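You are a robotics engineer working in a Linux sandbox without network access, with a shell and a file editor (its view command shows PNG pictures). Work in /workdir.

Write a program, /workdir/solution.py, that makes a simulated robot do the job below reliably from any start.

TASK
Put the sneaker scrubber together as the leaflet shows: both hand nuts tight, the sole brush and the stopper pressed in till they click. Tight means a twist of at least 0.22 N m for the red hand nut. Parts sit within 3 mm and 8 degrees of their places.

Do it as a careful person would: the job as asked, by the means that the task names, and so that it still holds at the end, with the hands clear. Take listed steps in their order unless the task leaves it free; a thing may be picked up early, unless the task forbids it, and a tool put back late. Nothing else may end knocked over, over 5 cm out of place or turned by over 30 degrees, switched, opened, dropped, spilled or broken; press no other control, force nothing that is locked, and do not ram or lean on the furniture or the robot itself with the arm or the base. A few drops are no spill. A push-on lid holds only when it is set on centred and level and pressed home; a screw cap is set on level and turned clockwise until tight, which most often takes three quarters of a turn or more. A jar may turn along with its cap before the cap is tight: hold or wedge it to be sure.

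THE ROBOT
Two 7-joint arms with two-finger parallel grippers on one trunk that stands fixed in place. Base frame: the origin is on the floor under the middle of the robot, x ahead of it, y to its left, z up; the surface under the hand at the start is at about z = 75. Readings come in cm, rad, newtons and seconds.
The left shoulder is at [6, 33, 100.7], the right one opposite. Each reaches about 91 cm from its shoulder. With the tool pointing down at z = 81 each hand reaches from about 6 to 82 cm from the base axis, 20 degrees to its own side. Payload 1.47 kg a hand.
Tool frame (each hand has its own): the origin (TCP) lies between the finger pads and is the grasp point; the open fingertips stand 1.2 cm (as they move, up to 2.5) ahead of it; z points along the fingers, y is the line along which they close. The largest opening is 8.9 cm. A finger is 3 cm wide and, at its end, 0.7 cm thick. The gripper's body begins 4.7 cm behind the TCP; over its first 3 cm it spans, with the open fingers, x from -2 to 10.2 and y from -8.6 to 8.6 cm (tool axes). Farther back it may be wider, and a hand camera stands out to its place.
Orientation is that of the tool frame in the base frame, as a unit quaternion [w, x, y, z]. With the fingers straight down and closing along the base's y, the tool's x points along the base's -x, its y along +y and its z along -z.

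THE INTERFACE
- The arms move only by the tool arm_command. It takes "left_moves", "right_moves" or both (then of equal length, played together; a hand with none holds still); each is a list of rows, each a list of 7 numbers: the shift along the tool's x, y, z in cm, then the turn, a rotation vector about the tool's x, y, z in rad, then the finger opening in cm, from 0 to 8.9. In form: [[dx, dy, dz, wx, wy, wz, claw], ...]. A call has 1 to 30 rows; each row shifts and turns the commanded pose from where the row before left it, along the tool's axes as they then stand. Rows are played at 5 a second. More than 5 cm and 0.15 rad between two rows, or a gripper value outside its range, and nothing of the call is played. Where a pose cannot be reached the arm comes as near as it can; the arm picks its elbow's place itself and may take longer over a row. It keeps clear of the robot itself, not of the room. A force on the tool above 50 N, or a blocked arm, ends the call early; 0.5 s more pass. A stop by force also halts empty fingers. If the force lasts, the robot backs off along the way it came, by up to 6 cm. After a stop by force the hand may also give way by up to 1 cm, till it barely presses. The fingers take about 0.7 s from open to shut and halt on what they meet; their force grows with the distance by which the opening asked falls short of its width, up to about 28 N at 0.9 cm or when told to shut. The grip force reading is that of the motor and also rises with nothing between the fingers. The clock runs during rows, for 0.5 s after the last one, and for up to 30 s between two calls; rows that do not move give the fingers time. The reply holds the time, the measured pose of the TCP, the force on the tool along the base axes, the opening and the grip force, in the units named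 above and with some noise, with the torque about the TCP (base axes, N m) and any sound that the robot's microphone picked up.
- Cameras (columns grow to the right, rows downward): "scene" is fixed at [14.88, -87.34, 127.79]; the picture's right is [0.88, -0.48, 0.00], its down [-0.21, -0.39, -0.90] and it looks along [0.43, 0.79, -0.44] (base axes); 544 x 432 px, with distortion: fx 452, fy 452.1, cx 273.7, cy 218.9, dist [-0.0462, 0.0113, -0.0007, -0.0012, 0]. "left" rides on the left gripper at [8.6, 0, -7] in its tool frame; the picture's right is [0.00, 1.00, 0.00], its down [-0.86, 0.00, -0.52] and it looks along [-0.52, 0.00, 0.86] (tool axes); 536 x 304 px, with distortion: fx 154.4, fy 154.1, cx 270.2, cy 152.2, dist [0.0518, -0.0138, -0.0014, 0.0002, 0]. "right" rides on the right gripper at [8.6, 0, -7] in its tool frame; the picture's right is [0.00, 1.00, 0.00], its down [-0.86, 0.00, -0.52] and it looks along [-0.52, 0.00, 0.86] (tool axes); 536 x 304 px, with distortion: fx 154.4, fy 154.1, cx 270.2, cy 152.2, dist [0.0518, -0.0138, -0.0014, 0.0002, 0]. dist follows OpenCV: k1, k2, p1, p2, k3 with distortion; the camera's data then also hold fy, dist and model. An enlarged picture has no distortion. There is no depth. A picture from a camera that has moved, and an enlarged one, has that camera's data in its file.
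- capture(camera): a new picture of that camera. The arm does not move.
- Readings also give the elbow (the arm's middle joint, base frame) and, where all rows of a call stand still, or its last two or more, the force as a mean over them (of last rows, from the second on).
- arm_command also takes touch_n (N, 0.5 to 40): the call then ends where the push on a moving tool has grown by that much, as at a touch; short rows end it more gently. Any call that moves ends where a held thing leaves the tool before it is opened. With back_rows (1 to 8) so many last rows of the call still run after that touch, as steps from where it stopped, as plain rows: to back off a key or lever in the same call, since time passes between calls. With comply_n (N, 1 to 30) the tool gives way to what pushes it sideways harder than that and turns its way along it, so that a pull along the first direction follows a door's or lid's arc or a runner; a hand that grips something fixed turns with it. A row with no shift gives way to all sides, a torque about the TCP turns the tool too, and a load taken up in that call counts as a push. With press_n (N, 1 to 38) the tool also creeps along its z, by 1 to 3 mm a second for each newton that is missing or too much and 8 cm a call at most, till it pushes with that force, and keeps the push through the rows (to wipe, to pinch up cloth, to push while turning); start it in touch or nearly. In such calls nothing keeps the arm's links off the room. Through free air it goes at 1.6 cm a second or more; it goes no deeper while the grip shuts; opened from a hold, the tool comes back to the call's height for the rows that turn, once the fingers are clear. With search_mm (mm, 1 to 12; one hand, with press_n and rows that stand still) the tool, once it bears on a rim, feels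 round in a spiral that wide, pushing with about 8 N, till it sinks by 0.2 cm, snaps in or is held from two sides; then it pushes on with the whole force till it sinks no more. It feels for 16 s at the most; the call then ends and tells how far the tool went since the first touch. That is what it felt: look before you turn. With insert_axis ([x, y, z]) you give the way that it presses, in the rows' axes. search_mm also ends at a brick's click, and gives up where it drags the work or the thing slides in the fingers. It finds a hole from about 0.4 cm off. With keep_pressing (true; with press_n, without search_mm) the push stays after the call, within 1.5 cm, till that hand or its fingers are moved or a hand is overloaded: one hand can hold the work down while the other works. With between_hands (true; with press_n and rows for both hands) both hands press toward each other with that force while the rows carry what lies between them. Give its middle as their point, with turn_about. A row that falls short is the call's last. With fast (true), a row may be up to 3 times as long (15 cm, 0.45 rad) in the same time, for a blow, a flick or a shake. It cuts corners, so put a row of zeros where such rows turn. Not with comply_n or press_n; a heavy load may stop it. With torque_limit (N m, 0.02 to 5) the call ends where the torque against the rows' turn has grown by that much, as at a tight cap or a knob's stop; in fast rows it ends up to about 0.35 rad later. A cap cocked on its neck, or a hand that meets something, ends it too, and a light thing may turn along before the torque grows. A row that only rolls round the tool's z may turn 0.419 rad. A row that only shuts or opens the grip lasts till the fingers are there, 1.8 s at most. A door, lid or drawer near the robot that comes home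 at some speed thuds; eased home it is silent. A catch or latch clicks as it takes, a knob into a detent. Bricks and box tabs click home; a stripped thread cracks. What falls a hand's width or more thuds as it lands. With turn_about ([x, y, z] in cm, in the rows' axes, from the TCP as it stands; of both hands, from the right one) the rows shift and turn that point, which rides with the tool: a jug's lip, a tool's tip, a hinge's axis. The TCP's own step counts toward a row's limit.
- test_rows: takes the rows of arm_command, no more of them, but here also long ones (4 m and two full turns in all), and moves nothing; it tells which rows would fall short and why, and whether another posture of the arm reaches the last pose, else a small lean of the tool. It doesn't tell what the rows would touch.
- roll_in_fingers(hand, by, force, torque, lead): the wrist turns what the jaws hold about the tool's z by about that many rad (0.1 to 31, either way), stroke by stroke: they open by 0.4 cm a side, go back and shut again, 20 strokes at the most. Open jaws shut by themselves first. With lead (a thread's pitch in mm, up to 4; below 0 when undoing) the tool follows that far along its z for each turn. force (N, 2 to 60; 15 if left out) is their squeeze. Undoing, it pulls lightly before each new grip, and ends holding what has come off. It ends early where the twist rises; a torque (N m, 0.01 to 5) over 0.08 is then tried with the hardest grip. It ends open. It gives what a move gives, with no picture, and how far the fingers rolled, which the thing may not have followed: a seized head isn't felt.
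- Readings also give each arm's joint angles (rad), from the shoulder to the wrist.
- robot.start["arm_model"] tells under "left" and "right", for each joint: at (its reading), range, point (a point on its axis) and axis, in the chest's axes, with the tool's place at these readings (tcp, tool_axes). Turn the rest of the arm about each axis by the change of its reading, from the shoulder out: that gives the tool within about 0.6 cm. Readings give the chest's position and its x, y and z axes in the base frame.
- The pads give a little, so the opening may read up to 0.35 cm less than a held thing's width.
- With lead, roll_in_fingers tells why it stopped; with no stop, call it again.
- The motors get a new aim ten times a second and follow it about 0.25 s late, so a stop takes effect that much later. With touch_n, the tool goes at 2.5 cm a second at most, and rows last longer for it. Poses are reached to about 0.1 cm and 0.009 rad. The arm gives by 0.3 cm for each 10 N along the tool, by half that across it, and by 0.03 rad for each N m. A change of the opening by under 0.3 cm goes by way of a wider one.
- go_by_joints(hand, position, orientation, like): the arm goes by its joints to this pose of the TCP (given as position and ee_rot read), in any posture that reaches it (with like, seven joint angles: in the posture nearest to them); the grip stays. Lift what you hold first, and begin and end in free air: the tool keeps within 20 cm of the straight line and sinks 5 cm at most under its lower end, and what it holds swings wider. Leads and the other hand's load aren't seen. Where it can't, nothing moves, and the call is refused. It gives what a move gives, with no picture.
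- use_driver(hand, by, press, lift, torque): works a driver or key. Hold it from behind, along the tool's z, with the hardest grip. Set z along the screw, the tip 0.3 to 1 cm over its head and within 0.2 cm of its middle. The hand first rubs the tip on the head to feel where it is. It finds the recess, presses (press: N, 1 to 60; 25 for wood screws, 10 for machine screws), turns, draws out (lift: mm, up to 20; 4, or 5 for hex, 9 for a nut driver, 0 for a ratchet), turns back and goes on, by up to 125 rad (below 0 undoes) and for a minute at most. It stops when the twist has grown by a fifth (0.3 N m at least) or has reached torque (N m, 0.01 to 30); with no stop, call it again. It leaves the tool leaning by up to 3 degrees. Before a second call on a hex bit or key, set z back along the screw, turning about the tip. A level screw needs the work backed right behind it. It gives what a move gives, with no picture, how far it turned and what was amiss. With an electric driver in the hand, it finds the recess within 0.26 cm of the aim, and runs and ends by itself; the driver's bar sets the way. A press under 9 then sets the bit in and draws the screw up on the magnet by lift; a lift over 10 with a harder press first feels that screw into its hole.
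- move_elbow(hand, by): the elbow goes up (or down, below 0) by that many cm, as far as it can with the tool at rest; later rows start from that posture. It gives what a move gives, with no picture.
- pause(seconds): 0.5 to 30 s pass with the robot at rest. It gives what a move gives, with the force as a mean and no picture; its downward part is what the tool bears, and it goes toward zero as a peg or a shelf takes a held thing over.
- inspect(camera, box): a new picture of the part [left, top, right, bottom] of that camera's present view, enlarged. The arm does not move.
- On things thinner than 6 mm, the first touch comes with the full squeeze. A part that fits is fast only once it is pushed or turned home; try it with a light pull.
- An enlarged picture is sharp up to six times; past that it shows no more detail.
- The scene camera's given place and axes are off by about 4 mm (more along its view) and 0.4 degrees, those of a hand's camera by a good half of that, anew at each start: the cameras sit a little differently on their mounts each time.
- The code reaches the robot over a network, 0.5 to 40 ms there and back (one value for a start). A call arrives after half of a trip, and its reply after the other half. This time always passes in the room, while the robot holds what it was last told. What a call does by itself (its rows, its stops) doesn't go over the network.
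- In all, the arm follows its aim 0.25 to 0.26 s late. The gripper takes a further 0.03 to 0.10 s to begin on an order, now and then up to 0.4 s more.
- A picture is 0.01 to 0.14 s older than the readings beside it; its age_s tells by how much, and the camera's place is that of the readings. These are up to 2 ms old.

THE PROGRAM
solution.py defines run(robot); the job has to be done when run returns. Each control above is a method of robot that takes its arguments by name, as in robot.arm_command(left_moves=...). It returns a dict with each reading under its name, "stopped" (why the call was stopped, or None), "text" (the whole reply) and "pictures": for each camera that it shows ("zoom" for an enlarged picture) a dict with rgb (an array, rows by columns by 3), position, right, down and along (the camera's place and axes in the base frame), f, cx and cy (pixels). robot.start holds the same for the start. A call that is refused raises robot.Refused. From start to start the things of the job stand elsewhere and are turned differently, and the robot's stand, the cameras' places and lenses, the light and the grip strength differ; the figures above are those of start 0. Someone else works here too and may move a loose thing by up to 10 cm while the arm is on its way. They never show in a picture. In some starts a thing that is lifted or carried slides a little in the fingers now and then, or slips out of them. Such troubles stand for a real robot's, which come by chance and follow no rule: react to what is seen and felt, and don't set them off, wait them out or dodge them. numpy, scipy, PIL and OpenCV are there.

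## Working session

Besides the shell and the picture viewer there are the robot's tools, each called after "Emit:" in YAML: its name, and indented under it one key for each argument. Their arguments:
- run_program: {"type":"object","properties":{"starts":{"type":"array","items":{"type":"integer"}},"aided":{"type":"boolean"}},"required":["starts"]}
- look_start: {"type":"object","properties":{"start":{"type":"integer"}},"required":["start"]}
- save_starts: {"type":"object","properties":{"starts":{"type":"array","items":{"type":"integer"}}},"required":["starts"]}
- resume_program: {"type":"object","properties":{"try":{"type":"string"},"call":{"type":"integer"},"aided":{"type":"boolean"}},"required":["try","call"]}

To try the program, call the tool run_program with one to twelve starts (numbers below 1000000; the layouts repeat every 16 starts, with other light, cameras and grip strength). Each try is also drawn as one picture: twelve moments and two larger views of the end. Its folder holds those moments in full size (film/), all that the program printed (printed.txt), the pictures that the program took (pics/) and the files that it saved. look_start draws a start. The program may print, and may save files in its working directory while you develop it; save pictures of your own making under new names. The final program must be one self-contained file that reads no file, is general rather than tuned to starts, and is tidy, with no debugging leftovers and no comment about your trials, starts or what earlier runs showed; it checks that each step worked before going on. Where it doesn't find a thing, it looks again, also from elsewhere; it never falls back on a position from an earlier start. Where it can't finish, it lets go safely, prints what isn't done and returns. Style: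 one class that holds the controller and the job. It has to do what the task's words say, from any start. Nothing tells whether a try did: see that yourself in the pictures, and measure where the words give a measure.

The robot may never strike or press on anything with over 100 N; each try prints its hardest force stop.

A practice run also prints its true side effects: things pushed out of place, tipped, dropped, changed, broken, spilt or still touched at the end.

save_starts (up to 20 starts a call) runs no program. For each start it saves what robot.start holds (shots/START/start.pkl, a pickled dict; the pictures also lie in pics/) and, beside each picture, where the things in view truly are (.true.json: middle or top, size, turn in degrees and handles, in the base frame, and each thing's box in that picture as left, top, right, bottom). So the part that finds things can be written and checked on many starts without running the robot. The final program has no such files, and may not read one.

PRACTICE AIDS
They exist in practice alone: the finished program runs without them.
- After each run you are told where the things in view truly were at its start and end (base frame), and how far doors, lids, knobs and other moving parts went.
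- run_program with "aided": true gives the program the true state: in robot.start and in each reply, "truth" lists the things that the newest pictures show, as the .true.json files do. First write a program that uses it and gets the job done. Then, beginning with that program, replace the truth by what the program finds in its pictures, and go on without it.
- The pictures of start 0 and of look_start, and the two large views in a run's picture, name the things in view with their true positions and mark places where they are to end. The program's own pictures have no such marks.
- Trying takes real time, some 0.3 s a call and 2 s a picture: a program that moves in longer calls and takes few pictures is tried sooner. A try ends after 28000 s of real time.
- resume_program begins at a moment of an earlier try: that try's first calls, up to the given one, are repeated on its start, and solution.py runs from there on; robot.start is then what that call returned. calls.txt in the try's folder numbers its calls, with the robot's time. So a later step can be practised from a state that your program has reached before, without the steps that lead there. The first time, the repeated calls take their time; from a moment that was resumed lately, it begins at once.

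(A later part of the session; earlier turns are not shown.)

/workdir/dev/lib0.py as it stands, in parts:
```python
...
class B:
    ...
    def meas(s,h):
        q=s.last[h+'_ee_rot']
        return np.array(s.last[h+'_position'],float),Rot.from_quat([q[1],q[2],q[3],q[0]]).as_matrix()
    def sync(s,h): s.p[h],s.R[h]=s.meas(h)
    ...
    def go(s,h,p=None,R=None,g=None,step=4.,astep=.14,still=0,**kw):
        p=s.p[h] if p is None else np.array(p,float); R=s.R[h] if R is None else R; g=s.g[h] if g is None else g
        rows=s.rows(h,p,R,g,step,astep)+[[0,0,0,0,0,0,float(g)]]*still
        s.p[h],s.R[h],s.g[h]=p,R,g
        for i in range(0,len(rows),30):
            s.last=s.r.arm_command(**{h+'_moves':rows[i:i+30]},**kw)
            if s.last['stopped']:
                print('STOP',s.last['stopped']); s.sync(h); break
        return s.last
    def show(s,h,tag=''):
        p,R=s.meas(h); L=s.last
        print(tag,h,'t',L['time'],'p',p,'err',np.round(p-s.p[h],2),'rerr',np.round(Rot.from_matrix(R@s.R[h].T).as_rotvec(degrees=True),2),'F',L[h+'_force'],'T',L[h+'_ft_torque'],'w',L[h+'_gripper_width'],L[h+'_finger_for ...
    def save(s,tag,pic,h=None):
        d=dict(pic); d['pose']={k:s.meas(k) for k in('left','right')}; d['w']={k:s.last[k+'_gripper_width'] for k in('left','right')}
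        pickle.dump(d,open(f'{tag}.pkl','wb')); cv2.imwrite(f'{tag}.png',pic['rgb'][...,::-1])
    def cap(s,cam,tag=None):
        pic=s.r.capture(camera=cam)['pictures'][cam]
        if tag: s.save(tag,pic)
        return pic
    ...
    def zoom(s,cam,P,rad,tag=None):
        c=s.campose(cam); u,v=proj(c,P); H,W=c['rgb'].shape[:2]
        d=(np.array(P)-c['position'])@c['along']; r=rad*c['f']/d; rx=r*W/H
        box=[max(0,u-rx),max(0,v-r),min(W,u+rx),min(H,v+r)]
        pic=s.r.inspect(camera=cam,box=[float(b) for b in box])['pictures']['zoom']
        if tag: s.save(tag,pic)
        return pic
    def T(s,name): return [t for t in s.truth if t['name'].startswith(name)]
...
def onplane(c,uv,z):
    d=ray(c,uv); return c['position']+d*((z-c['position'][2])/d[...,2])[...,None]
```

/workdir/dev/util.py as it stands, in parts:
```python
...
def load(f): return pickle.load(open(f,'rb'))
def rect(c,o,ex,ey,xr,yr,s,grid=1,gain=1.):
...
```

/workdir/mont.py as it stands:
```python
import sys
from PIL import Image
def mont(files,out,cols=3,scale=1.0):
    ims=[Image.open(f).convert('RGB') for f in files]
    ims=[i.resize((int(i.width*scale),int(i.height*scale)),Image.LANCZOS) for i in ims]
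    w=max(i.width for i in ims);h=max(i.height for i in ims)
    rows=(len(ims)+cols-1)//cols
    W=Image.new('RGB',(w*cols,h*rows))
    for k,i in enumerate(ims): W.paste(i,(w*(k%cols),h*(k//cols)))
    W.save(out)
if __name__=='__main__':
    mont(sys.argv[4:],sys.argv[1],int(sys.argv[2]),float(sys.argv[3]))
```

View /workdir/m1.png

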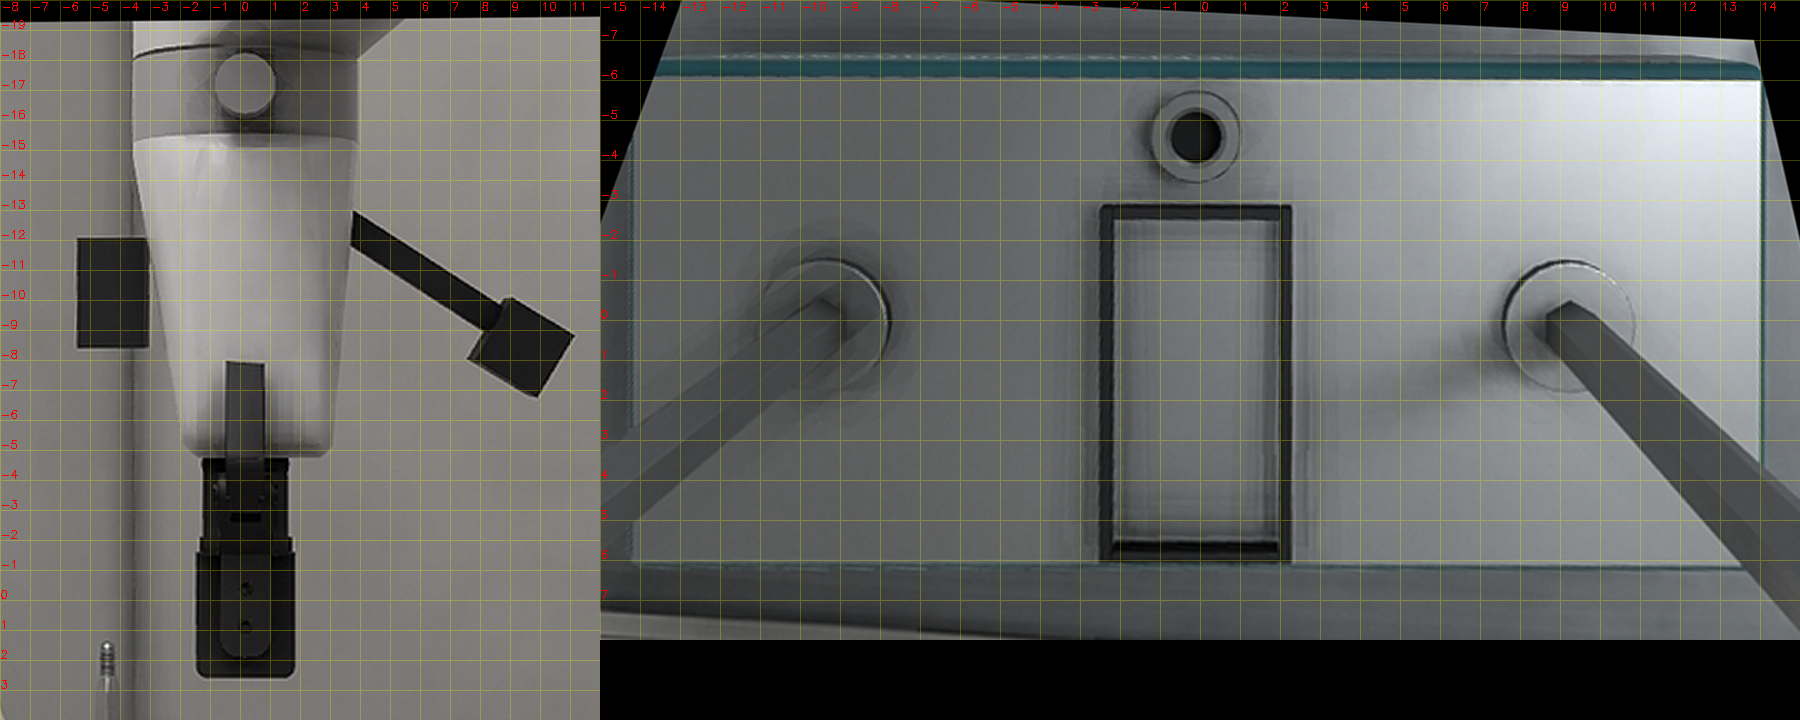

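```bash
cd /workdir && cat >> dev/lib0.py <<'E'
def hd(psi,th):
    p,t=np.radians(psi),np.radians(th)
    z=np.array([np.sin(t)*np.cos(p),np.sin(t)*np.sin(p),-np.cos(t)]);x=np.array([np.cos(t)*np.cos(p),np.cos(t)*np.sin(p),np.sin(t)])
    return np.stack([x,np.cross(z,x),z],1)
def tipz(w): return 1.2+np.sqrt(5.5**2-(3.5465-(8.893-w)/2)**2)-4.2039
def extra(r):
    return [l for l in r['text'].split('\n') if not l.startswith(('left_','right_','chest','time','left joints','right joints'))]
def roll(b,h,a):
    n=int(np.ceil(abs(a)/.4))
    b.last=b.r.arm_command(**{h+'_moves':[[0,0,0,0,0,a/n,b.g[h]]]*n}); b.R[h]=b.R[h]@Rot.from_rotvec([0,0,a]).as_matrix()
def flip(b,h): roll(b,h,-b.last[h+'_joint angles'][6]*(-1 if False else 1)*SG)
SG=1
E
cat > dev/e2.py <<'E'
def run(robot):
    b=B(robot); h='right'
    roll(b,h,3.0); b.show(h); print(b.last['right_joint angles'])
    t=b.T('scrubber')[0]; C=np.array([*t['centre'][:2],0]); y=np.radians(t['yaw']); ex=np.array([np.cos(y),np.sin(y),0]); ey=np.array([-np.sin(y),np.cos(y),0]); Z=np.array([0,0,1.])
    def touch(xy,R,w,loc,z0,z1,tag):
        off=R@loc
        b.go(h,np.array([*xy[:2],z0])-off,R,w,still=3,step=2)
        r=b.go(h,np.array([*xy[:2],z1])-off,step=.1,touch_n=3)
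        p,Rm=b.meas(h); print(tag,'point',p+Rm@loc,b.last[h+'_force'],extra(r))
        r=b.r.pause(seconds=.6); b.last=r; p,Rm=b.meas(h); print('    ',p+Rm@loc,r[h+'_mean force']); b.sync(h)
        b.go(h,np.array([*xy[:2],z0])-off,still=2); b.show(h)
    b.go(h,[47,-25,90],hd(0,0),4)
    touch([47,-25],hd(0,0),4,[0,0,tipz(4)],76,74.5,'table vertical')
    b.go(h,[47,-25,85],hd(20,45),4);print(b.last['right_joint angles'])
    touch([47,-25],hd(20,45),4,[-1.5,0,tipz(4)],76,74.5,'table tilted')
    b.zoom('scene',[47,-25,77],5,'tilt_side')
    b.go(h,b.p[h]+[0,0,22]); b.go(h,C-5*ey+99*Z,hd(0,31),8.9,still=3); b.cap(h,'b0'); b.zoom(h,C+80*Z,9,'b1')
    b.go(h,C-6*ey+88*Z,hd(0,31),6,still=3); b.zoom(h,C+80*Z,7,'b2')
    b.go(h,C-6*ey+88*Z,hd(0,45),0,still=3)
    R=hd(0,45); L=[-1.5,0,tipz(0)]
    touch(C+1.6*ey,R,0,L,82,79.2,'plate')
    touch(C+1.6*ey+2.25*ex,R,0,L,82,79.2,'frame')
    b.go(h,b.p[h]+Z)
    touch(C-4.6*ey+.85*ex,R,0,L,82,79.5,'socket')
    b.go(h,C-12*ey+86*Z,hd(0,60),8.9,still=3); b.zoom(h,C+80*Z,5,'b3'); b.cap(h,'b3w')
    b.go(h,b.p[h]+14*Z)
    S=C+9.3*ex
    b.go(h,S+99*Z-R@[-1,0,1.7]*[1,1,0],R,4,still=4); b.show(h); b.zoom(h,S+95*Z,2.3,'s_top')
    b.go(h,b.p[h]-3*ey,R,4,still=4); b.zoom(h,S+90*Z,3.3,'s_top2')
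    touch(S,R,0,L,96.5,94,'shaft tip')
    b.go(h,b.p[h]+2*Z); b.go(h,b.p[h]-10*ey); b.go(h,S-10*ey+87*Z,hd(0,90),8.9,still=4); b.zoom(h,S+93.5*Z,2.5,'s_side');b.zoom(h,S+81*Z,3,'s_foot')
    b.go(h,b.p[h]+15*Z); r=b.go(h,[90,-10,110],hd(0,0)); print(extra(r), r['stopped']); b.show(h)
    print(robot.test_rows(right_moves=[[-10,0,0,0,0,0,4],[40,0,0,0,0,0,4]]))
    print(robot.test_rows(right_moves=[[-10,0,0,0,0,0,4]]))
E
cat dev/lib0.py dev/e2.py > solution.py
```

```text
(no output)
```

Emit:
run_program:
  starts: [2]
  aided: true

```text
start 2: the program ran to its end; ended at 78 s after 53 calls; force stops 0; side effects: none; picture: runs/004_start2/film.png
truly, at the start (base frame, cm): scrubber base middle [66.3, -7.2, 85.0], turned -93.0 degrees; orange splash ring middle [54.7, 7.6, 75.5], turned -103.0 degrees; orange splash ring middle [59.3, 38.8, 75.5], turned -178.0 degrees; black brush middle [59.4, 22.5, 76.6], turned -111.0 degrees; black brush middle [55.0, -29.3, 76.6], turned 11.0 degrees; yellow brush middle [39.0, -16.1, 76.6], turned 95.0 degrees; yellow brush middle [45.7, 41.1, 76.6], turned 79.0 degrees; blue spacer middle [37.2, 19.6, 75.9], turned -134.0 degrees; blue spacer middle [73.1, -29.1, 75.9], turned -45.0 degrees; white brush middle [45.9, 22.3, 76.6], turned -80.0 degrees; white brush middle [42.5, -38.0, 76.6], turned -11.0 degrees; steel clamp ring middle [50.1, -5.9, 75.4], turned -24.0 degrees; steel clamp ring middle [72.0, 32.5, 75.4], turned 120.0 degrees; red hand nut middle [41.5, 30.7, 76.2], turned -6.0 degrees; red hand nut middle [55.0, -19.3, 76.2], turned -105.0 degrees; green sole brush middle [42.4, 5.8, 76.5], turned 68.0 degrees
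truly, at the end (base frame, cm): scrubber base middle [66.3, -7.2, 85.0], turned -93.0 degrees; orange splash ring middle [54.7, 7.6, 75.5], turned -103.0 degrees; orange splash ring middle [59.3, 38.8, 75.5], turned -178.0 degrees; black brush middle [59.4, 22.5, 76.6], turned -111.0 degrees; black brush middle [55.4, -35.7, 76.6], turned 10.0 degrees; yellow brush middle [39.0, -16.1, 76.6], turned 95.0 degrees; yellow brush middle [45.7, 41.1, 76.6], turned 79.0 degrees; blue spacer middle [37.2, 19.6, 75.9], turned -134.0 degrees; blue spacer middle [73.1, -29.1, 75.9], turned -45.0 degrees; white brush middle [45.9, 22.3, 76.6], turned -80.0 degrees; white brush middle [42.5, -38.0, 76.6], turned -11.0 degrees; steel clamp ring middle [50.1, -5.9, 75.4], turned -24.0 degrees; steel clamp ring middle [72.0, 32.5, 75.4], turned 120.0 degrees; red hand nut middle [41.5, 30.7, 76.2], turned -6.0 degrees; red hand nut middle [55.0, -19.3, 76.2], turned -105.0 degrees; green sole brush middle [42.4, 5.8, 76.5], turned 68.0 degrees
3.4, 3.4, 2.4], 'yaw': -105.0, 'tilt': 0, 'foot_top_z': [75.0, 77.4]}, {'name': 'green sole brush', 'centre': [42.4, 5.8, 76.5], 'size': [4.0, 8.0, 3.0], 'yaw': 68.0, 'tilt': 0, 'foot_top_z': [75.0, 78.0]}], 'pictures': {}}
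{'stopped': None, 'text': 'every row is in reach', 'every row is in reach': '', 'truth': [{'name': 'scrubber base', 'centre': [66.3, -7.2, 85.0], 'size': [29.0, 13.0, 20.0], 'yaw': -93.0, 'tilt': 0, 'foot_top_z': [75.0, 95.0]}, {'name': 'orange splash ring', 'centre': [54.7, 7.6, 75.5], 'size': [4.8, 4.8, 1.0], 'yaw': -103.0, 'tilt': 0, 'foot_top_z': [75.0, 76.0]}, {'name': 'orange splash ring', 'centre': [59.3, 38.8, 75.5], 'size': [4.8, 4.8, 1.0], 'yaw': -178.0, 'tilt': 0, 'foot_top_z': [75.0, 76.0]}, {'name': 'black brush', 'centre': [59.4, 22.5, 76.6], 'size': [8.4, 8.4, 3.2], 'yaw': -111.0, 'tilt': 0, 'foot_top_z': [75.0, 78.2]}, {'name': 'black brush', 'centre': [55.4, -35.7, 76.6], 'size': [8.4, 8.4, 3.2], 'yaw': 10.0, 'tilt': 0, 'foot_top_z': [75.0, 78.2]}, {'name': 'yellow brush', 'centre': [39.0, -16.1, 76.6], 'size': [7.8, 7.8, 3.2], 'yaw': 95.0, 'tilt': 0, 'foot_top_z': [75.0, 78.2]}, {'name': 'yellow brush', 'centre': [45.7, 41.1, 76.6], 'size': [7.8, 7.8, 3.2], 'yaw': 79.0, 'tilt': 0, 'foot_top_z': [75.0, 78.2]}, {'name': 'blue spacer', 'centre': [37.2, 19.6, 75.9], 'size': [2.8, 2.8, 1.8], 'yaw': -134.0, 'tilt': 0, 'foot_top_z': [75.0, 76.8]}, {'name': 'blue spacer', 'centre': [73.1, -29.1, 75.9], 'size': [2.8, 2.8, 1.8], 'yaw': -45.0, 'tilt': 0, 'foot_top_z': [75.0, 76.8]}, {'name': 'white brush', 'centre': [45.9, 22.3, 76.6], 'size': [7.2, 7.2, 3.2], 'yaw': -80.0, 'tilt': 0, 'foot_top_z': [75.0, 78.2]}, {'name': 'white brush', 'centre': [42.5, -38.0, 76.6], 'size': [7.2, 7.2, 3.2], 'yaw': -11.0, 'tilt': 0, 'foot_top_z': [75.0, 78.2]}, {'name': 'steel clamp ring', 'centre': [50.1, -5.9, 75.4], 'size': [4.0, 4.0, 0.8], 'yaw': -24.0, 'tilt': 0, 'foot_top_z': [75.0, 75.8]}, {'name': 'steel clamp ring', 'centre': [72.0, 32.5, 75.4], 'size': [4.0, 4.0, 0.8], 'yaw':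 120.0, 'tilt': 0, 'foot_top_z': [75.0, 75.8]}, {'name': 'red hand nut', 'centre': [41.5, 30.7, 76.2], 'size': [3.4, 3.4, 2.4], 'yaw': -6.0, 'tilt': 0, 'foot_top_z': [75.0, 77.4]}, {'name': 'red hand nut', 'centre': [55.0, -19.3, 76.2], 'size': [3.4, 3.4, 2.4], 'yaw': -105.0, 'tilt': 0, 'foot_top_z': [75.0, 77.4]}, {'name': 'green sole brush', 'centre': [42.4, 5.8, 76.5], 'size': [4.0, 8.0, 3.0], 'yaw': 68.0, 'tilt': 0, 'foot_top_z': [75.0, 78.0]}], 'pictures': {}}
```

```bash
cd /workdir; cd runs/004_start2; cut -c1-420 printed.txt | sed "s/{'stopped.*//"; python3 ../../mont.py ../../m1.png 3 1.1 tilt_side.png b?.png b3w.png s_*.png
```

```text
 right t 2.1 p [ 38.2   -8.37 108.55] err [-0.05 -0.06 -0.03] rerr [ 0.1   0.24 -0.32] F [-0.3, 0.5, 0.0] T [-0.02, 0.0, -0.01] w 8.85 0.1 
[0.422, -0.25, 0.197, 1.957, 0.052, 1.433, 0.471]
STOP stopped in row 13 (right hand): the force on the tool changed by as much as was asked; the commanded pose now lies on the row's line, as far along as the tool got
table vertical point [ 46.97476995 -24.97476995  75.03503211] [0.2, 0.6, 0.4] ["stopped in row 13 (right hand): the force on the tool changed by as much as was asked; the commanded pose now lies on the row's line, as far along as the tool got"]
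     [ 46.89953983 -24.90953983  75.04506073] [0.04, 0.26, -0.14]
 right t 11.6 p [ 46.97 -25.14  78.34] err [-0.03 -0.14 -0.04] rerr [0. 0. 0.] F [-0.3, 0.9, 0.5] T [0.0, 0.03, 0.0] w 4.0 0.1 
[1.751, -0.375, -1.574, 2.943, 0.264, -0.593, -0.6]
STOP stopped in row 13 (right hand): the force on the tool changed by as much as was asked; the commanded pose now lies on the row's line, as far along as the tool got
table tilted point [ 47.03477642 -25.00723486  75.03079555] [0.9, 0.9, 0.0] ["stopped in row 13 (right hand): the force on the tool changed by as much as was asked; the commanded pose now lies on the row's line, as far along as the tool got"]
     [ 47.03877471 -25.00100796  75.03214632] [0.51, -0.08, 0.27]
 right t 21.5 p [ 46.41 -25.34  78.75] err [-0.   -0.13  0.  ] rerr [-0.12  0.09 -0.04] F [-1.2, 0.1, 0.7] T [0.01, 0.02, 0.01] w 4.0 0.1 
STOP stopped in row 22 (right hand): the force on the tool changed by as much as was asked; the commanded pose now lies on the row's line, as far along as the tool got
plate point [67.86093253 -7.29747665 80.00420117] [-0.6, -0.3, 1.1] ["stopped in row 22 (right hand): the force on the tool changed by as much as was asked; the commanded pose now lies on the row's line, as far along as the tool got"]
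     [67.86093253 -7.29747665 80.01420117] [0.01, 0.12, 0.51]
 right t 38.1 p [67.17 -7.2  84.77] err [-0.08  0.08 -0.  ] rerr [0. 0. 0.] F [1.2, -0.6, 0.0] T [0.01, 0.0, 0.01] w 0.0 22.6 
STOP stopped in row 16 (right hand): the force on the tool changed by as much as was asked; the commanded pose now lies on the row's line, as far along as the tool got
frame point [67.72328447 -9.56875569 80.59709493] [0.0, -0.1, 1.0] ["stopped in row 16 (right hand): the force on the tool changed by as much as was asked; the commanded pose now lies on the row's line, as far along as the tool got"]
     [67.72328447 -9.56875569 80.59709493] [-0.3, -0.3, 0.27]
 right t 45.7 p [67.17 -9.56 84.8 ] err [ 0.04 -0.03  0.03] rerr [0. 0. 0.] F [0.6, -0.2, -0.3] T [-0.01, -0.03, -0.03] w 0.0 22.9 
STOP stopped in row 15 (right hand): the force on the tool changed by as much as was asked; the commanded pose now lies on the row's line, as far along as the tool got
socket point [61.87326849 -7.78941158 80.80708434] [0.0, -0.5, 0.4] ["stopped in row 15 (right hand): the force on the tool changed by as much as was asked; the commanded pose now lies on the row's line, as far along as the tool got"]
     [61.87326849 -7.78941158 80.80708434] [-0.42, -0.14, -0.07]
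 right t 54.0 p [60.83 -7.87 84.9 ] err [-0.18 -0.06  0.13] rerr [0. 0. 0.] F [-0.5, 0.6, -0.2] T [-0.02, -0.02, -0.01] w 0.0 22.5 
 right t 59.0 p [ 65.16 -16.71  98.97] err [-0.16 -0.22 -0.03] rerr [ 0.34 -0.28  0.39] F [-0.1, -0.3, -0.7] T [0.02, 0.02, 0.02] w 4.05 0.0 
STOP stopped in row 18 (right hand): the force on the tool changed by as much as was asked; the commanded pose now lies on the row's line, as far along as the tool got
shaft tip point [ 65.69329092 -16.44562217  95.01707935] [0.7, -0.3, 0.8] ["stopped in row 18 (right hand): the force on the tool changed by as much as was asked; the commanded pose now lies on the row's line, as far along as the tool got"]
     [ 65.62329092 -16.50562217  94.99707935] [-0.03, 0.26, 0.44]
 right t 68.4 p [ 65.18 -16.37  99.3 ] err [0.02 0.12 0.03] rerr [0. 0. 0.] F [-0.3, -0.7, 0.4] T [-0.01, 0.05, 0.0] w 0.0 21.0 
['right hand out of reach, approached as far as the arm can: row 9 (row 9: the arm is stretched; short by 1.7 cm and 0.07 rad)'] None
 right t 78.4 p [ 79.86 -11.79 107.98] err [-10.14  -1.79  -2.02] rerr [  0.12 -26.93   0.35] F [0.2, 0.2, 0.3] T [-0.04, -0.01, 0.04] w 8.84 0.0 
```

View /workdir/m1.png

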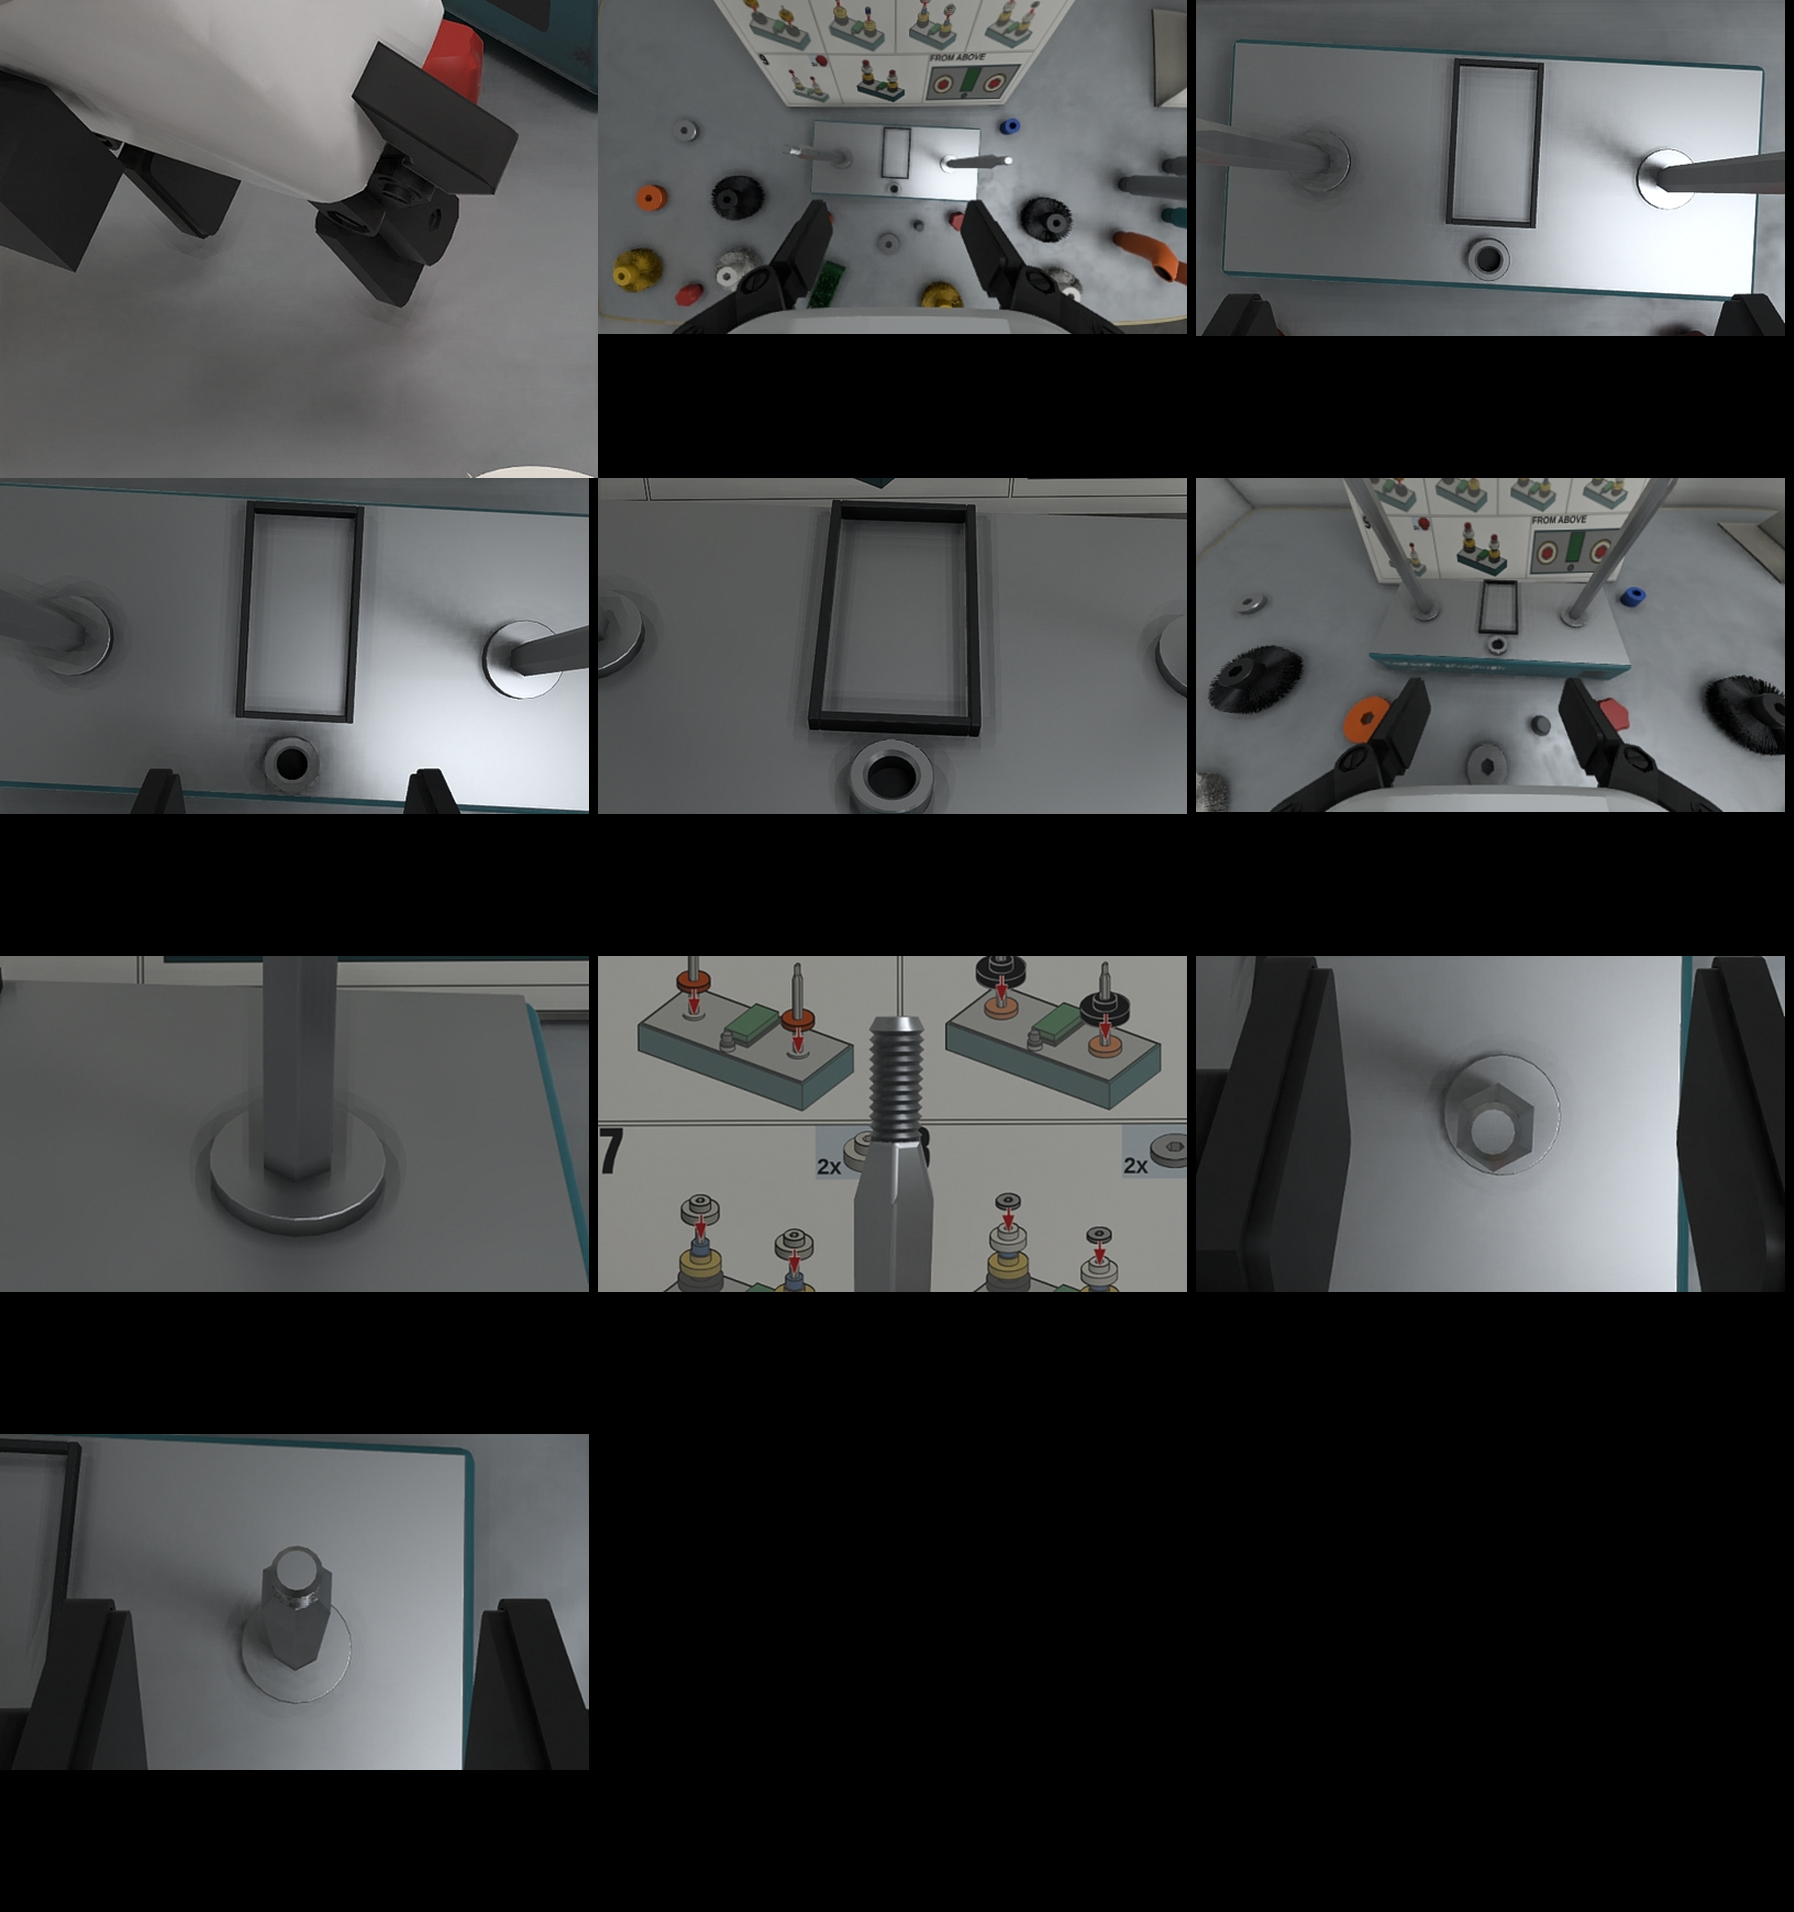

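```bash
cd /workdir && cat > t.py <<'E'
from dev.util import *
import glob
for f in ['b0','b1','b2','b3','b3w','s_top','s_top2','s_side','s_foot']:
    c=load(f'runs/004_start2/{f}.pkl');p,R=c['pose']['right']
    print(f,R.T@(c['position']-p),R.T@c['right'],R.T@c['along'],c['f'],c['cx'],c['cy'],c['rgb'].shape)
c=load('runs/004_start2/b0.pkl'); print(onplane(c,[291,204.5],76.5), onplane(c,[[172,96],[372,94]],75))
c=load('runs/004_start2/s_side.pkl')
a=rect(c,[65.81,-16.5,95],[0,-1,0],[0,0,-1],(-1.5,1.5),(-.5,4),130,.5,1.5)
import json
def lj(f):
    d=json.load(open(f+'.json')); d={k:np.array(v) if isinstance(v,list) else v for k,v in d.items()}; d['rgb']=cv2.imread(f+'.png')[...,::-1]; return d
c=lj('runs/002_start2/pics/008_zoom'); P=onplane(c,[273,320],75); print(P)
d=P-c['position'];d[2]=0;d/=np.linalg.norm(d);ex=np.cross(d,[0,0,1])
b=rect(c,P,ex,[0,0,-1],(-2,2),(-3.5,1),130,.5,1.5)
c=lj('runs/002_start2/pics/010_zoom');y=np.radians(68);ex=np.array([np.cos(y),np.sin(y),0]);ey=np.array([-np.sin(y),np.cos(y),0])
d=rect(c,np.array([42.4,5.8,75])-2*ex,-ey,[0,0,-1],(-5,5),(-4.5,2),90,.5,1.5)
ims=[]
for n,P,r in(('steel',[50.1,-5.9,75.8],2.5),('yellow',[39,-16.1,78.2],2.5),('red',[55,-19.3,77.4],2.5),('black',[55,-29.3,78.2],2.5)):
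    c=load(f'runs/003_start2/p_{n}.pkl'); ims.append(rect(c,P,[1,0,0],[0,-1,0],(-r,r),(-r,r),90,.5,1.5))
top=np.hstack([a,b,d[:585]]);bot=np.hstack(ims)
cv2.imwrite('m1.png',np.vstack([top[:,:1800],bot]))
E
python3 t.py; grep -o "'text': '[^']*'" runs/004_start2/printed.txt
```

```text
b0 [ 8.448 -0.019 -7.083] [0.001 1.    0.001] [-0.516 -0.     0.856] 154.4 270.2 152.2 (304, 536, 3)
b1 [ 8.443 -0.019 -7.075] [0.001 1.    0.001] [-0.516 -0.     0.856] 498.7 268.4 172.8 (306, 536, 3)
b2 [ 8.482 -0.027 -7.063] [-0.     1.     0.001] [-0.517 -0.001  0.856] 401.4 264.2 209.8 (306, 536, 3)
b3 [ 8.508  0.009 -7.094] [0.    1.    0.001] [-0.517 -0.001  0.856] 662.4 248.7 275.6 (306, 536, 3)
b3w [ 8.508  0.009 -7.094] [0.    1.    0.001] [-0.517 -0.001  0.856] 154.4 270.2 152.2 (304, 536, 3)
s_top [ 8.485 -0.018 -7.065] [0.001 1.    0.001] [-0.517 -0.001  0.856] 958.5 280.7 -115.3 (306, 536, 3)
s_top2 [ 8.496 -0.02  -7.06 ] [-0.  1.  0.] [-0.517 -0.     0.856] 929.5 270.5 37.8 (306, 536, 3)
s_side [ 8.55  -0.012 -7.086] [-0.002  1.     0.   ] [-0.518 -0.002  0.856] 951.1 232.8 585.4 (306, 536, 3)
s_foot [ 8.55  -0.012 -7.086] [-0.002  1.     0.   ] [-0.518 -0.002  0.856] 1114.1 238.0 -31.4 (306, 536, 3)
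[ 53.922 -11.611  76.5  ] [[ 77.033  14.047  75.   ]
 [ 77.598 -29.157  75.   ]]
[ 54.209 -11.119  75.   ]
'text': 'right hand would fall short: row 2 (row 2: the arm is stretched; short by 29.8 cm and 0.0 rad; no clear posture reaches the last pose from here)'
'text': 'every row is in reach'
```

View /workdir/m1.png

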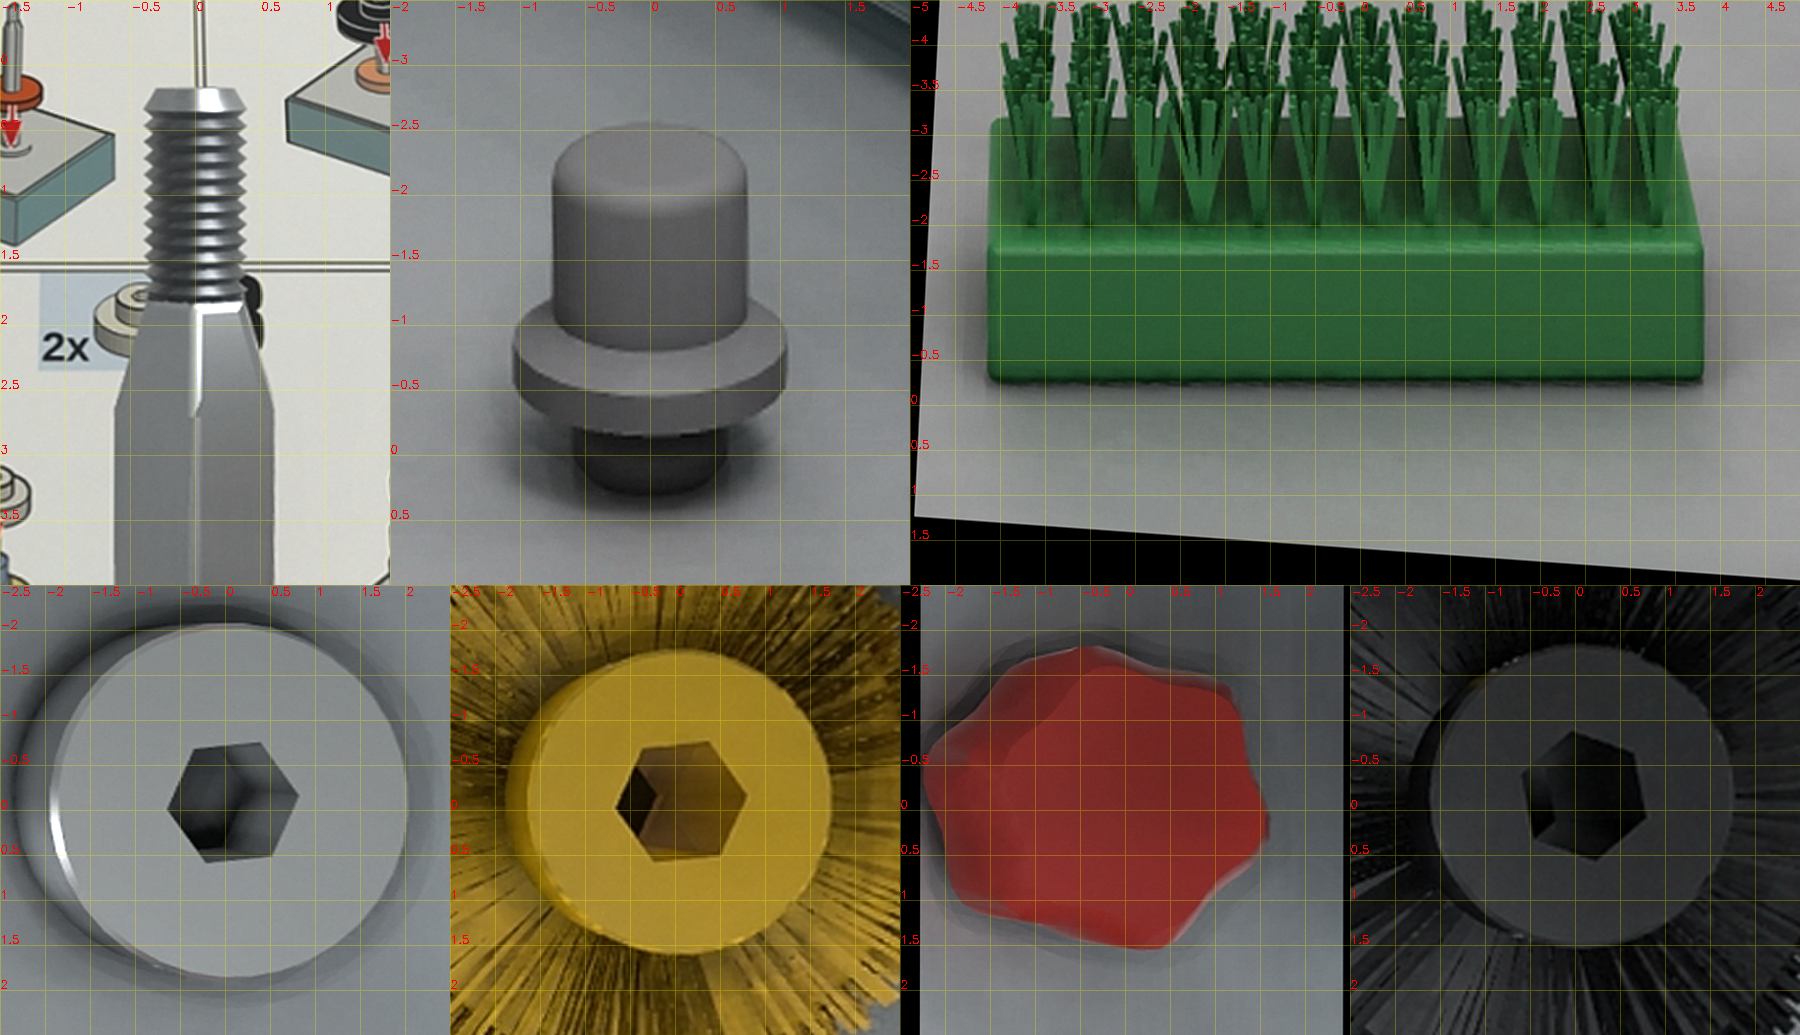

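```bash
cd /workdir && grep -v "^\[{" runs/002_start2/printed.txt | head -4 | cut -c1-300; cat > dev/e3.py <<'E'
np.set_printoptions(precision=2,suppress=True)
def run(robot):
    b=B(robot); h='right'
    roll(b,h,3.0)
    t=b.T('scrubber')[0]; C=np.array([*t['centre'][:2],0]); BY=t['yaw']; y=np.radians(t['yaw']); ex=np.array([np.cos(y),np.sin(y),0]); ey=np.array([-np.sin(y),np.cos(y),0]); Z=np.array([0,0,1.])
    def st(tag,loc):
        p,R=b.meas(h); L=b.last; print(tag,L['time'],p+R@loc,'F',L.get(h+'_mean force',L[h+'_force']),L[h+'_ft_torque'],'w',L[h+'_gripper_width'],L[h+'_finger_force'],[e[:110] for e in extra(L)])
    def at(P,R,loc,g=None,**k): return b.go(h,np.array(P,float)-R@loc,R,g,**k)
    # stopper, vertical
    R=hd(0,0); loc=np.array([0,0,tipz(1.5)+1.05])
    P=np.array([53.95,-11.65,75])
    at(P+10*Z,R,loc,4,still=3); b.zoom(h,P+Z,2,'a0')
    at(P+2*Z,R,loc,3.5,still=1); at(P,R,loc,step=.5,still=2); b.go(h,g=0,still=1); st('grip',loc)
    at(P+9*Z,R,loc); b.zoom(h,P+10*Z,2,'a1'); S=C-4.6*ey
    at(S+82*Z,R,loc,step=2,still=3); st('over',loc); b.zoom(h,S+82*Z,2.5,'a2')
    at(S+79.8*Z,R,loc,step=.1,touch_n=3); st('touch',loc)
    for i in range(12):
        b.go(h,b.p[h]-.1*Z,still=2); st('push',loc)
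        if b.last[h+'_force'][2]>30: break
    b.zoom(h,S+81*Z,2.5,'a3')
    b.go(h,b.p[h]+.8*Z);b.go(h,g=4);b.go(h,b.p[h]+20*Z)
    # sole brush
    r=robot.inspect(camera='scene',box=[300,200,390,260]); b.truth=r['truth']; b.save('a4',r['pictures']['zoom'])
    t=b.T('green')[0]; P=np.array([*t['centre'][:2],75]); R=hd(t['yaw']-90,0); loc=np.array([0,0,tipz(4)+.75])
    at(P+22*Z,R,loc,6); at(P+4*Z,R,loc,6,still=2); at(P,R,loc,step=.5,still=2); b.go(h,g=0,still=1); st('grip',loc)
    at(P+22*Z,R,loc); R=hd(BY+90,0); S=C+1.6*ey; at(S+97*Z,R,loc); at(S+82*Z,R,loc,step=2,still=3); st('over',loc); b.zoom(h,S+82*Z,5,'a5')
    at(S+79.8*Z,R,loc,step=.1,touch_n=3); st('touch',loc)
    for i in range(14):
        b.go(h,b.p[h]-.1*Z,still=2); st('push',loc)
        if b.last[h+'_force'][2]>30: break
    b.zoom(h,S+81*Z,5,'a6')
    b.go(h,b.p[h]+.8*Z);b.go(h,g=5);b.go(h,b.p[h]+18*Z)
    h='left'; roll(b,h,-3.0)
    for n,top,D,dep in (('orange',1,4.8,.85),('black',3.2,3.4,1.05),('yellow',3.2,3.4,1.05)):
        r=robot.inspect(camera='scene',box=[275,145,425,265]); b.truth=r['truth']; b.save('s_'+n,r['pictures']['zoom'])
        t=max(b.T(n),key=lambda t:t['centre'][1]); P=np.array([*t['centre'][:2],75])
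        ps=-30+(t['yaw']-BY+30)%60-30
        if n=='yellow': ps=-60+(t['yaw']-BY+60)%60-30
        R=hd(ps,45); loc=np.array([-1.5,0,tipz(D)])+R.T@Z*(dep-top)
        at(P+22*Z,R,loc,D+2); at(P+4*Z,R,loc,still=2); at(P,R,loc,step=.5,still=2); b.zoom(h,P+top*Z,2.8,'c0'+n); b.go(h,g=0,still=1); st('grip',loc)
        at(P+23*Z,R,loc); R=hd(-30,45); S=C-9.3*ex; at(S+98*Z,R,loc,still=1); at(S+95.5*Z,R,loc,step=.5,still=3); st('over',loc); b.zoom(h,S+(95.5+top)*Z,2.8,'c1'+n)
        for z in (94,93,92,91,89,87,85,83,82,81):
            at(S+z*Z,R,loc,step=.4,still=2,touch_n=8); st('down',loc)
            if b.last['stopped']: break
        b.go(h,g=D+1.5,still=2); st('open',loc); b.go(h,[*b.p[h][:2],101],step=3); st('up',loc)
E
cat dev/lib0.py dev/e3.py | sed "s/print('STOP',s.last\['stopped'\]); //" > solution.py
```

```text
2.52 times; it has an f, cx and cy of its own
{'position': array([  4.99, -77.65, 111.09]), 'right': array([ 0.8503, -0.5263,  0.    ]), 'down': array([-0.1494, -0.2414, -0.9589]), 'along': array([ 0.5047,  0.8153, -0.2839]), 'f': 1202.4, 'cx': -127.9, 'cy': 278.5, 'age_s': 0.119} (435, 544, 3)
5.12 times; it has an f, cx and cy of its own
{'position': array([  4.99, -77.65, 111.09]), 'right': array([ 0.8503, -0.5263,  0.    ]), 'down': array([-0.1494, -0.2414, -0.9589]), 'along': array([ 0.5047,  0.8153, -0.2839]), 'f': 2441.3, 'cx': -314.3, 'cy': 520.8, 'age_s': 0.062} (435, 544, 3)
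```

Emit:
run_program:
  starts: [2]
  aided: true

```text
start 2: the program crashed; ended at 83 s after 66 calls; force stops 0; side effects: none; picture: runs/005_start2/film.png
truly, at the start (base frame, cm): scrubber base middle [66.3, -7.2, 85.0], turned -93.0 degrees; orange splash ring middle [54.7, 7.6, 75.5], turned -103.0 degrees; orange splash ring middle [59.3, 38.8, 75.5], turned -178.0 degrees; black brush middle [59.4, 22.5, 76.6], turned -111.0 degrees; black brush middle [55.0, -29.3, 76.6], turned 11.0 degrees; yellow brush middle [39.0, -16.1, 76.6], turned 95.0 degrees; yellow brush middle [45.7, 41.1, 76.6], turned 79.0 degrees; blue spacer middle [37.2, 19.6, 75.9], turned -134.0 degrees; blue spacer middle [73.1, -29.1, 75.9], turned -45.0 degrees; white brush middle [45.9, 22.3, 76.6], turned -80.0 degrees; white brush middle [42.5, -38.0, 76.6], turned -11.0 degrees; steel clamp ring middle [50.1, -5.9, 75.4], turned -24.0 degrees; steel clamp ring middle [72.0, 32.5, 75.4], turned 120.0 degrees; red hand nut middle [41.5, 30.7, 76.2], turned -6.0 degrees; red hand nut middle [55.0, -19.3, 76.2], turned -105.0 degrees; green sole brush middle [42.4, 5.8, 76.5], turned 68.0 degrees
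truly, at the end (base frame, cm): scrubber base middle [66.3, -7.2, 85.0], turned -93.0 degrees; orange splash ring middle [54.7, 7.6, 75.5], turned -103.0 degrees; orange splash ring middle [59.3, 38.8, 75.5], turned -178.0 degrees; black brush middle [59.4, 22.5, 76.6], turned -111.0 degrees; black brush middle [55.0, -29.3, 76.6], turned 11.0 degrees; yellow brush middle [39.0, -16.1, 76.6], turned 95.0 degrees; yellow brush middle [45.7, 41.1, 76.6], turned 79.0 degrees; blue spacer middle [37.2, 19.6, 75.9], turned -134.0 degrees; blue spacer middle [73.1, -29.1, 75.9], turned -45.0 degrees; white brush middle [45.9, 22.3, 76.6], turned -80.0 degrees; white brush middle [42.5, -38.0, 76.6], turned -11.0 degrees; steel clamp ring middle [50.1, -5.9, 75.4], turned -24.0 degrees; steel clamp ring middle [72.0, 32.5, 75.4], turned 120.0 degrees; red hand nut middle [41.5, 30.7, 76.2], turned -6.0 degrees; red hand nut middle [55.0, -19.3, 76.2], turned -105.0 degrees; green sole brush middle [67.7, -7.3, 81.5], turned 87.0 degrees
 much as was asked; the commanded pose now ']
push 52.1 [67.85 -7.26 80.45] F [-3.5, -0.33, 2.08] [0.0, 0.05, 0.03] w 4.01 27.8 []
push 53.2 [67.85 -7.26 80.44] F [-3.16, -0.29, 2.06] [-0.01, 0.0, 0.01] w 4.01 27.9 []
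push 54.3 [67.8  -7.34 80.26] F [-0.25, 0.52, -0.88] [0.02, 0.02, -0.01] w 4.01 27.9 []
push 55.4 [67.8  -7.33 80.26] F [-0.13, 0.47, 0.08] [0.03, 0.05, -0.01] w 4.01 28.1 []
push 56.5 [67.82 -7.33 80.06] F [-3.02, 0.37, 1.58] [-0.01, 0.09, 0.04] w 4.01 27.9 []
push 57.6 [67.82 -7.32 80.05] F [-3.74, -0.56, 3.32] [-0.01, 0.09, 0.05] w 4.01 28.3 []
push 58.7 [67.82 -7.32 80.04] F [-4.1, -0.15, 2.83] [0.01, 0.12, 0.04] w 4.01 28.3 []
push 59.8 [67.76 -7.32 79.96] F [-3.15, -0.32, 3.33] [-0.08, 0.15, 0.03] w 4.01 28.2 ['heard: snap']
push 61.0 [67.77 -7.32 79.96] F [-2.54, -0.6, 4.05] [-0.11, 0.18, 0.06] w 4.01 27.9 []
push 62.0 [67.76 -7.31 79.96] F [-5.06, -2.28, 6.48] [-0.11, 0.19, 0.07] w 4.01 27.9 []
push 63.2 [67.76 -7.31 79.96] F [-8.55, -2.85, 8.65] [-0.14, 0.2, 0.04] w 4.01 27.7 []
push 64.3 [67.76 -7.31 79.96] F [-9.38, -3.15, 10.16] [-0.09, 0.19, 0.04] w 4.01 27.9 []
push 65.4 [67.76 -7.31 79.96] F [-10.41, -3.46, 11.14] [-0.11, 0.25, 0.05] w 4.01 27.9 []
push 66.5 [67.77 -7.31 79.96] F [-8.61, -1.91, 11.57] [-0.1, 0.27, 0.02] w 4.01 27.5 []
grip 78.8 [40.31 45.65 91.62] F [-0.12, 0.04, -0.05] [0.0, 0.0, 0.0] w 0.0 21.8 []
over 83.4 [ 36.93  32.62 104.73] F [-0.1, 0.11, -0.27] [-0.02, -0.03, 0.03] w 0.0 22.3 []
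Traceback (most recent call last):
  File "solution.py", line 125, in run
    at(P+23*Z,R,loc); R=hd(-30,45); S=C-9.3*ex; at(S+98*Z,R,loc,still=1); at(S+95.5*Z,R,loc,step=.5,still=3); st('over',loc); b.zoom(h,S+(95.5+top)*Z,2.8,'c1'+n)
                                                                                                                              ~~~~~~^^^^^^^^^^^^^^^^^^^^^^^^^^^^^
  File "solution.py", line 53, in zoom
    pic=s.r.inspect(camera=cam,box=[float(b) for b in box])['pictures']['zoom']
        ~~~~~~~~~~~^^^^^^^^^^^^^^^^^^^^^^^^^^^^^^^^^^^^^^^^
Refused: 3768.67546620708 is not a number from 0 to 536
```

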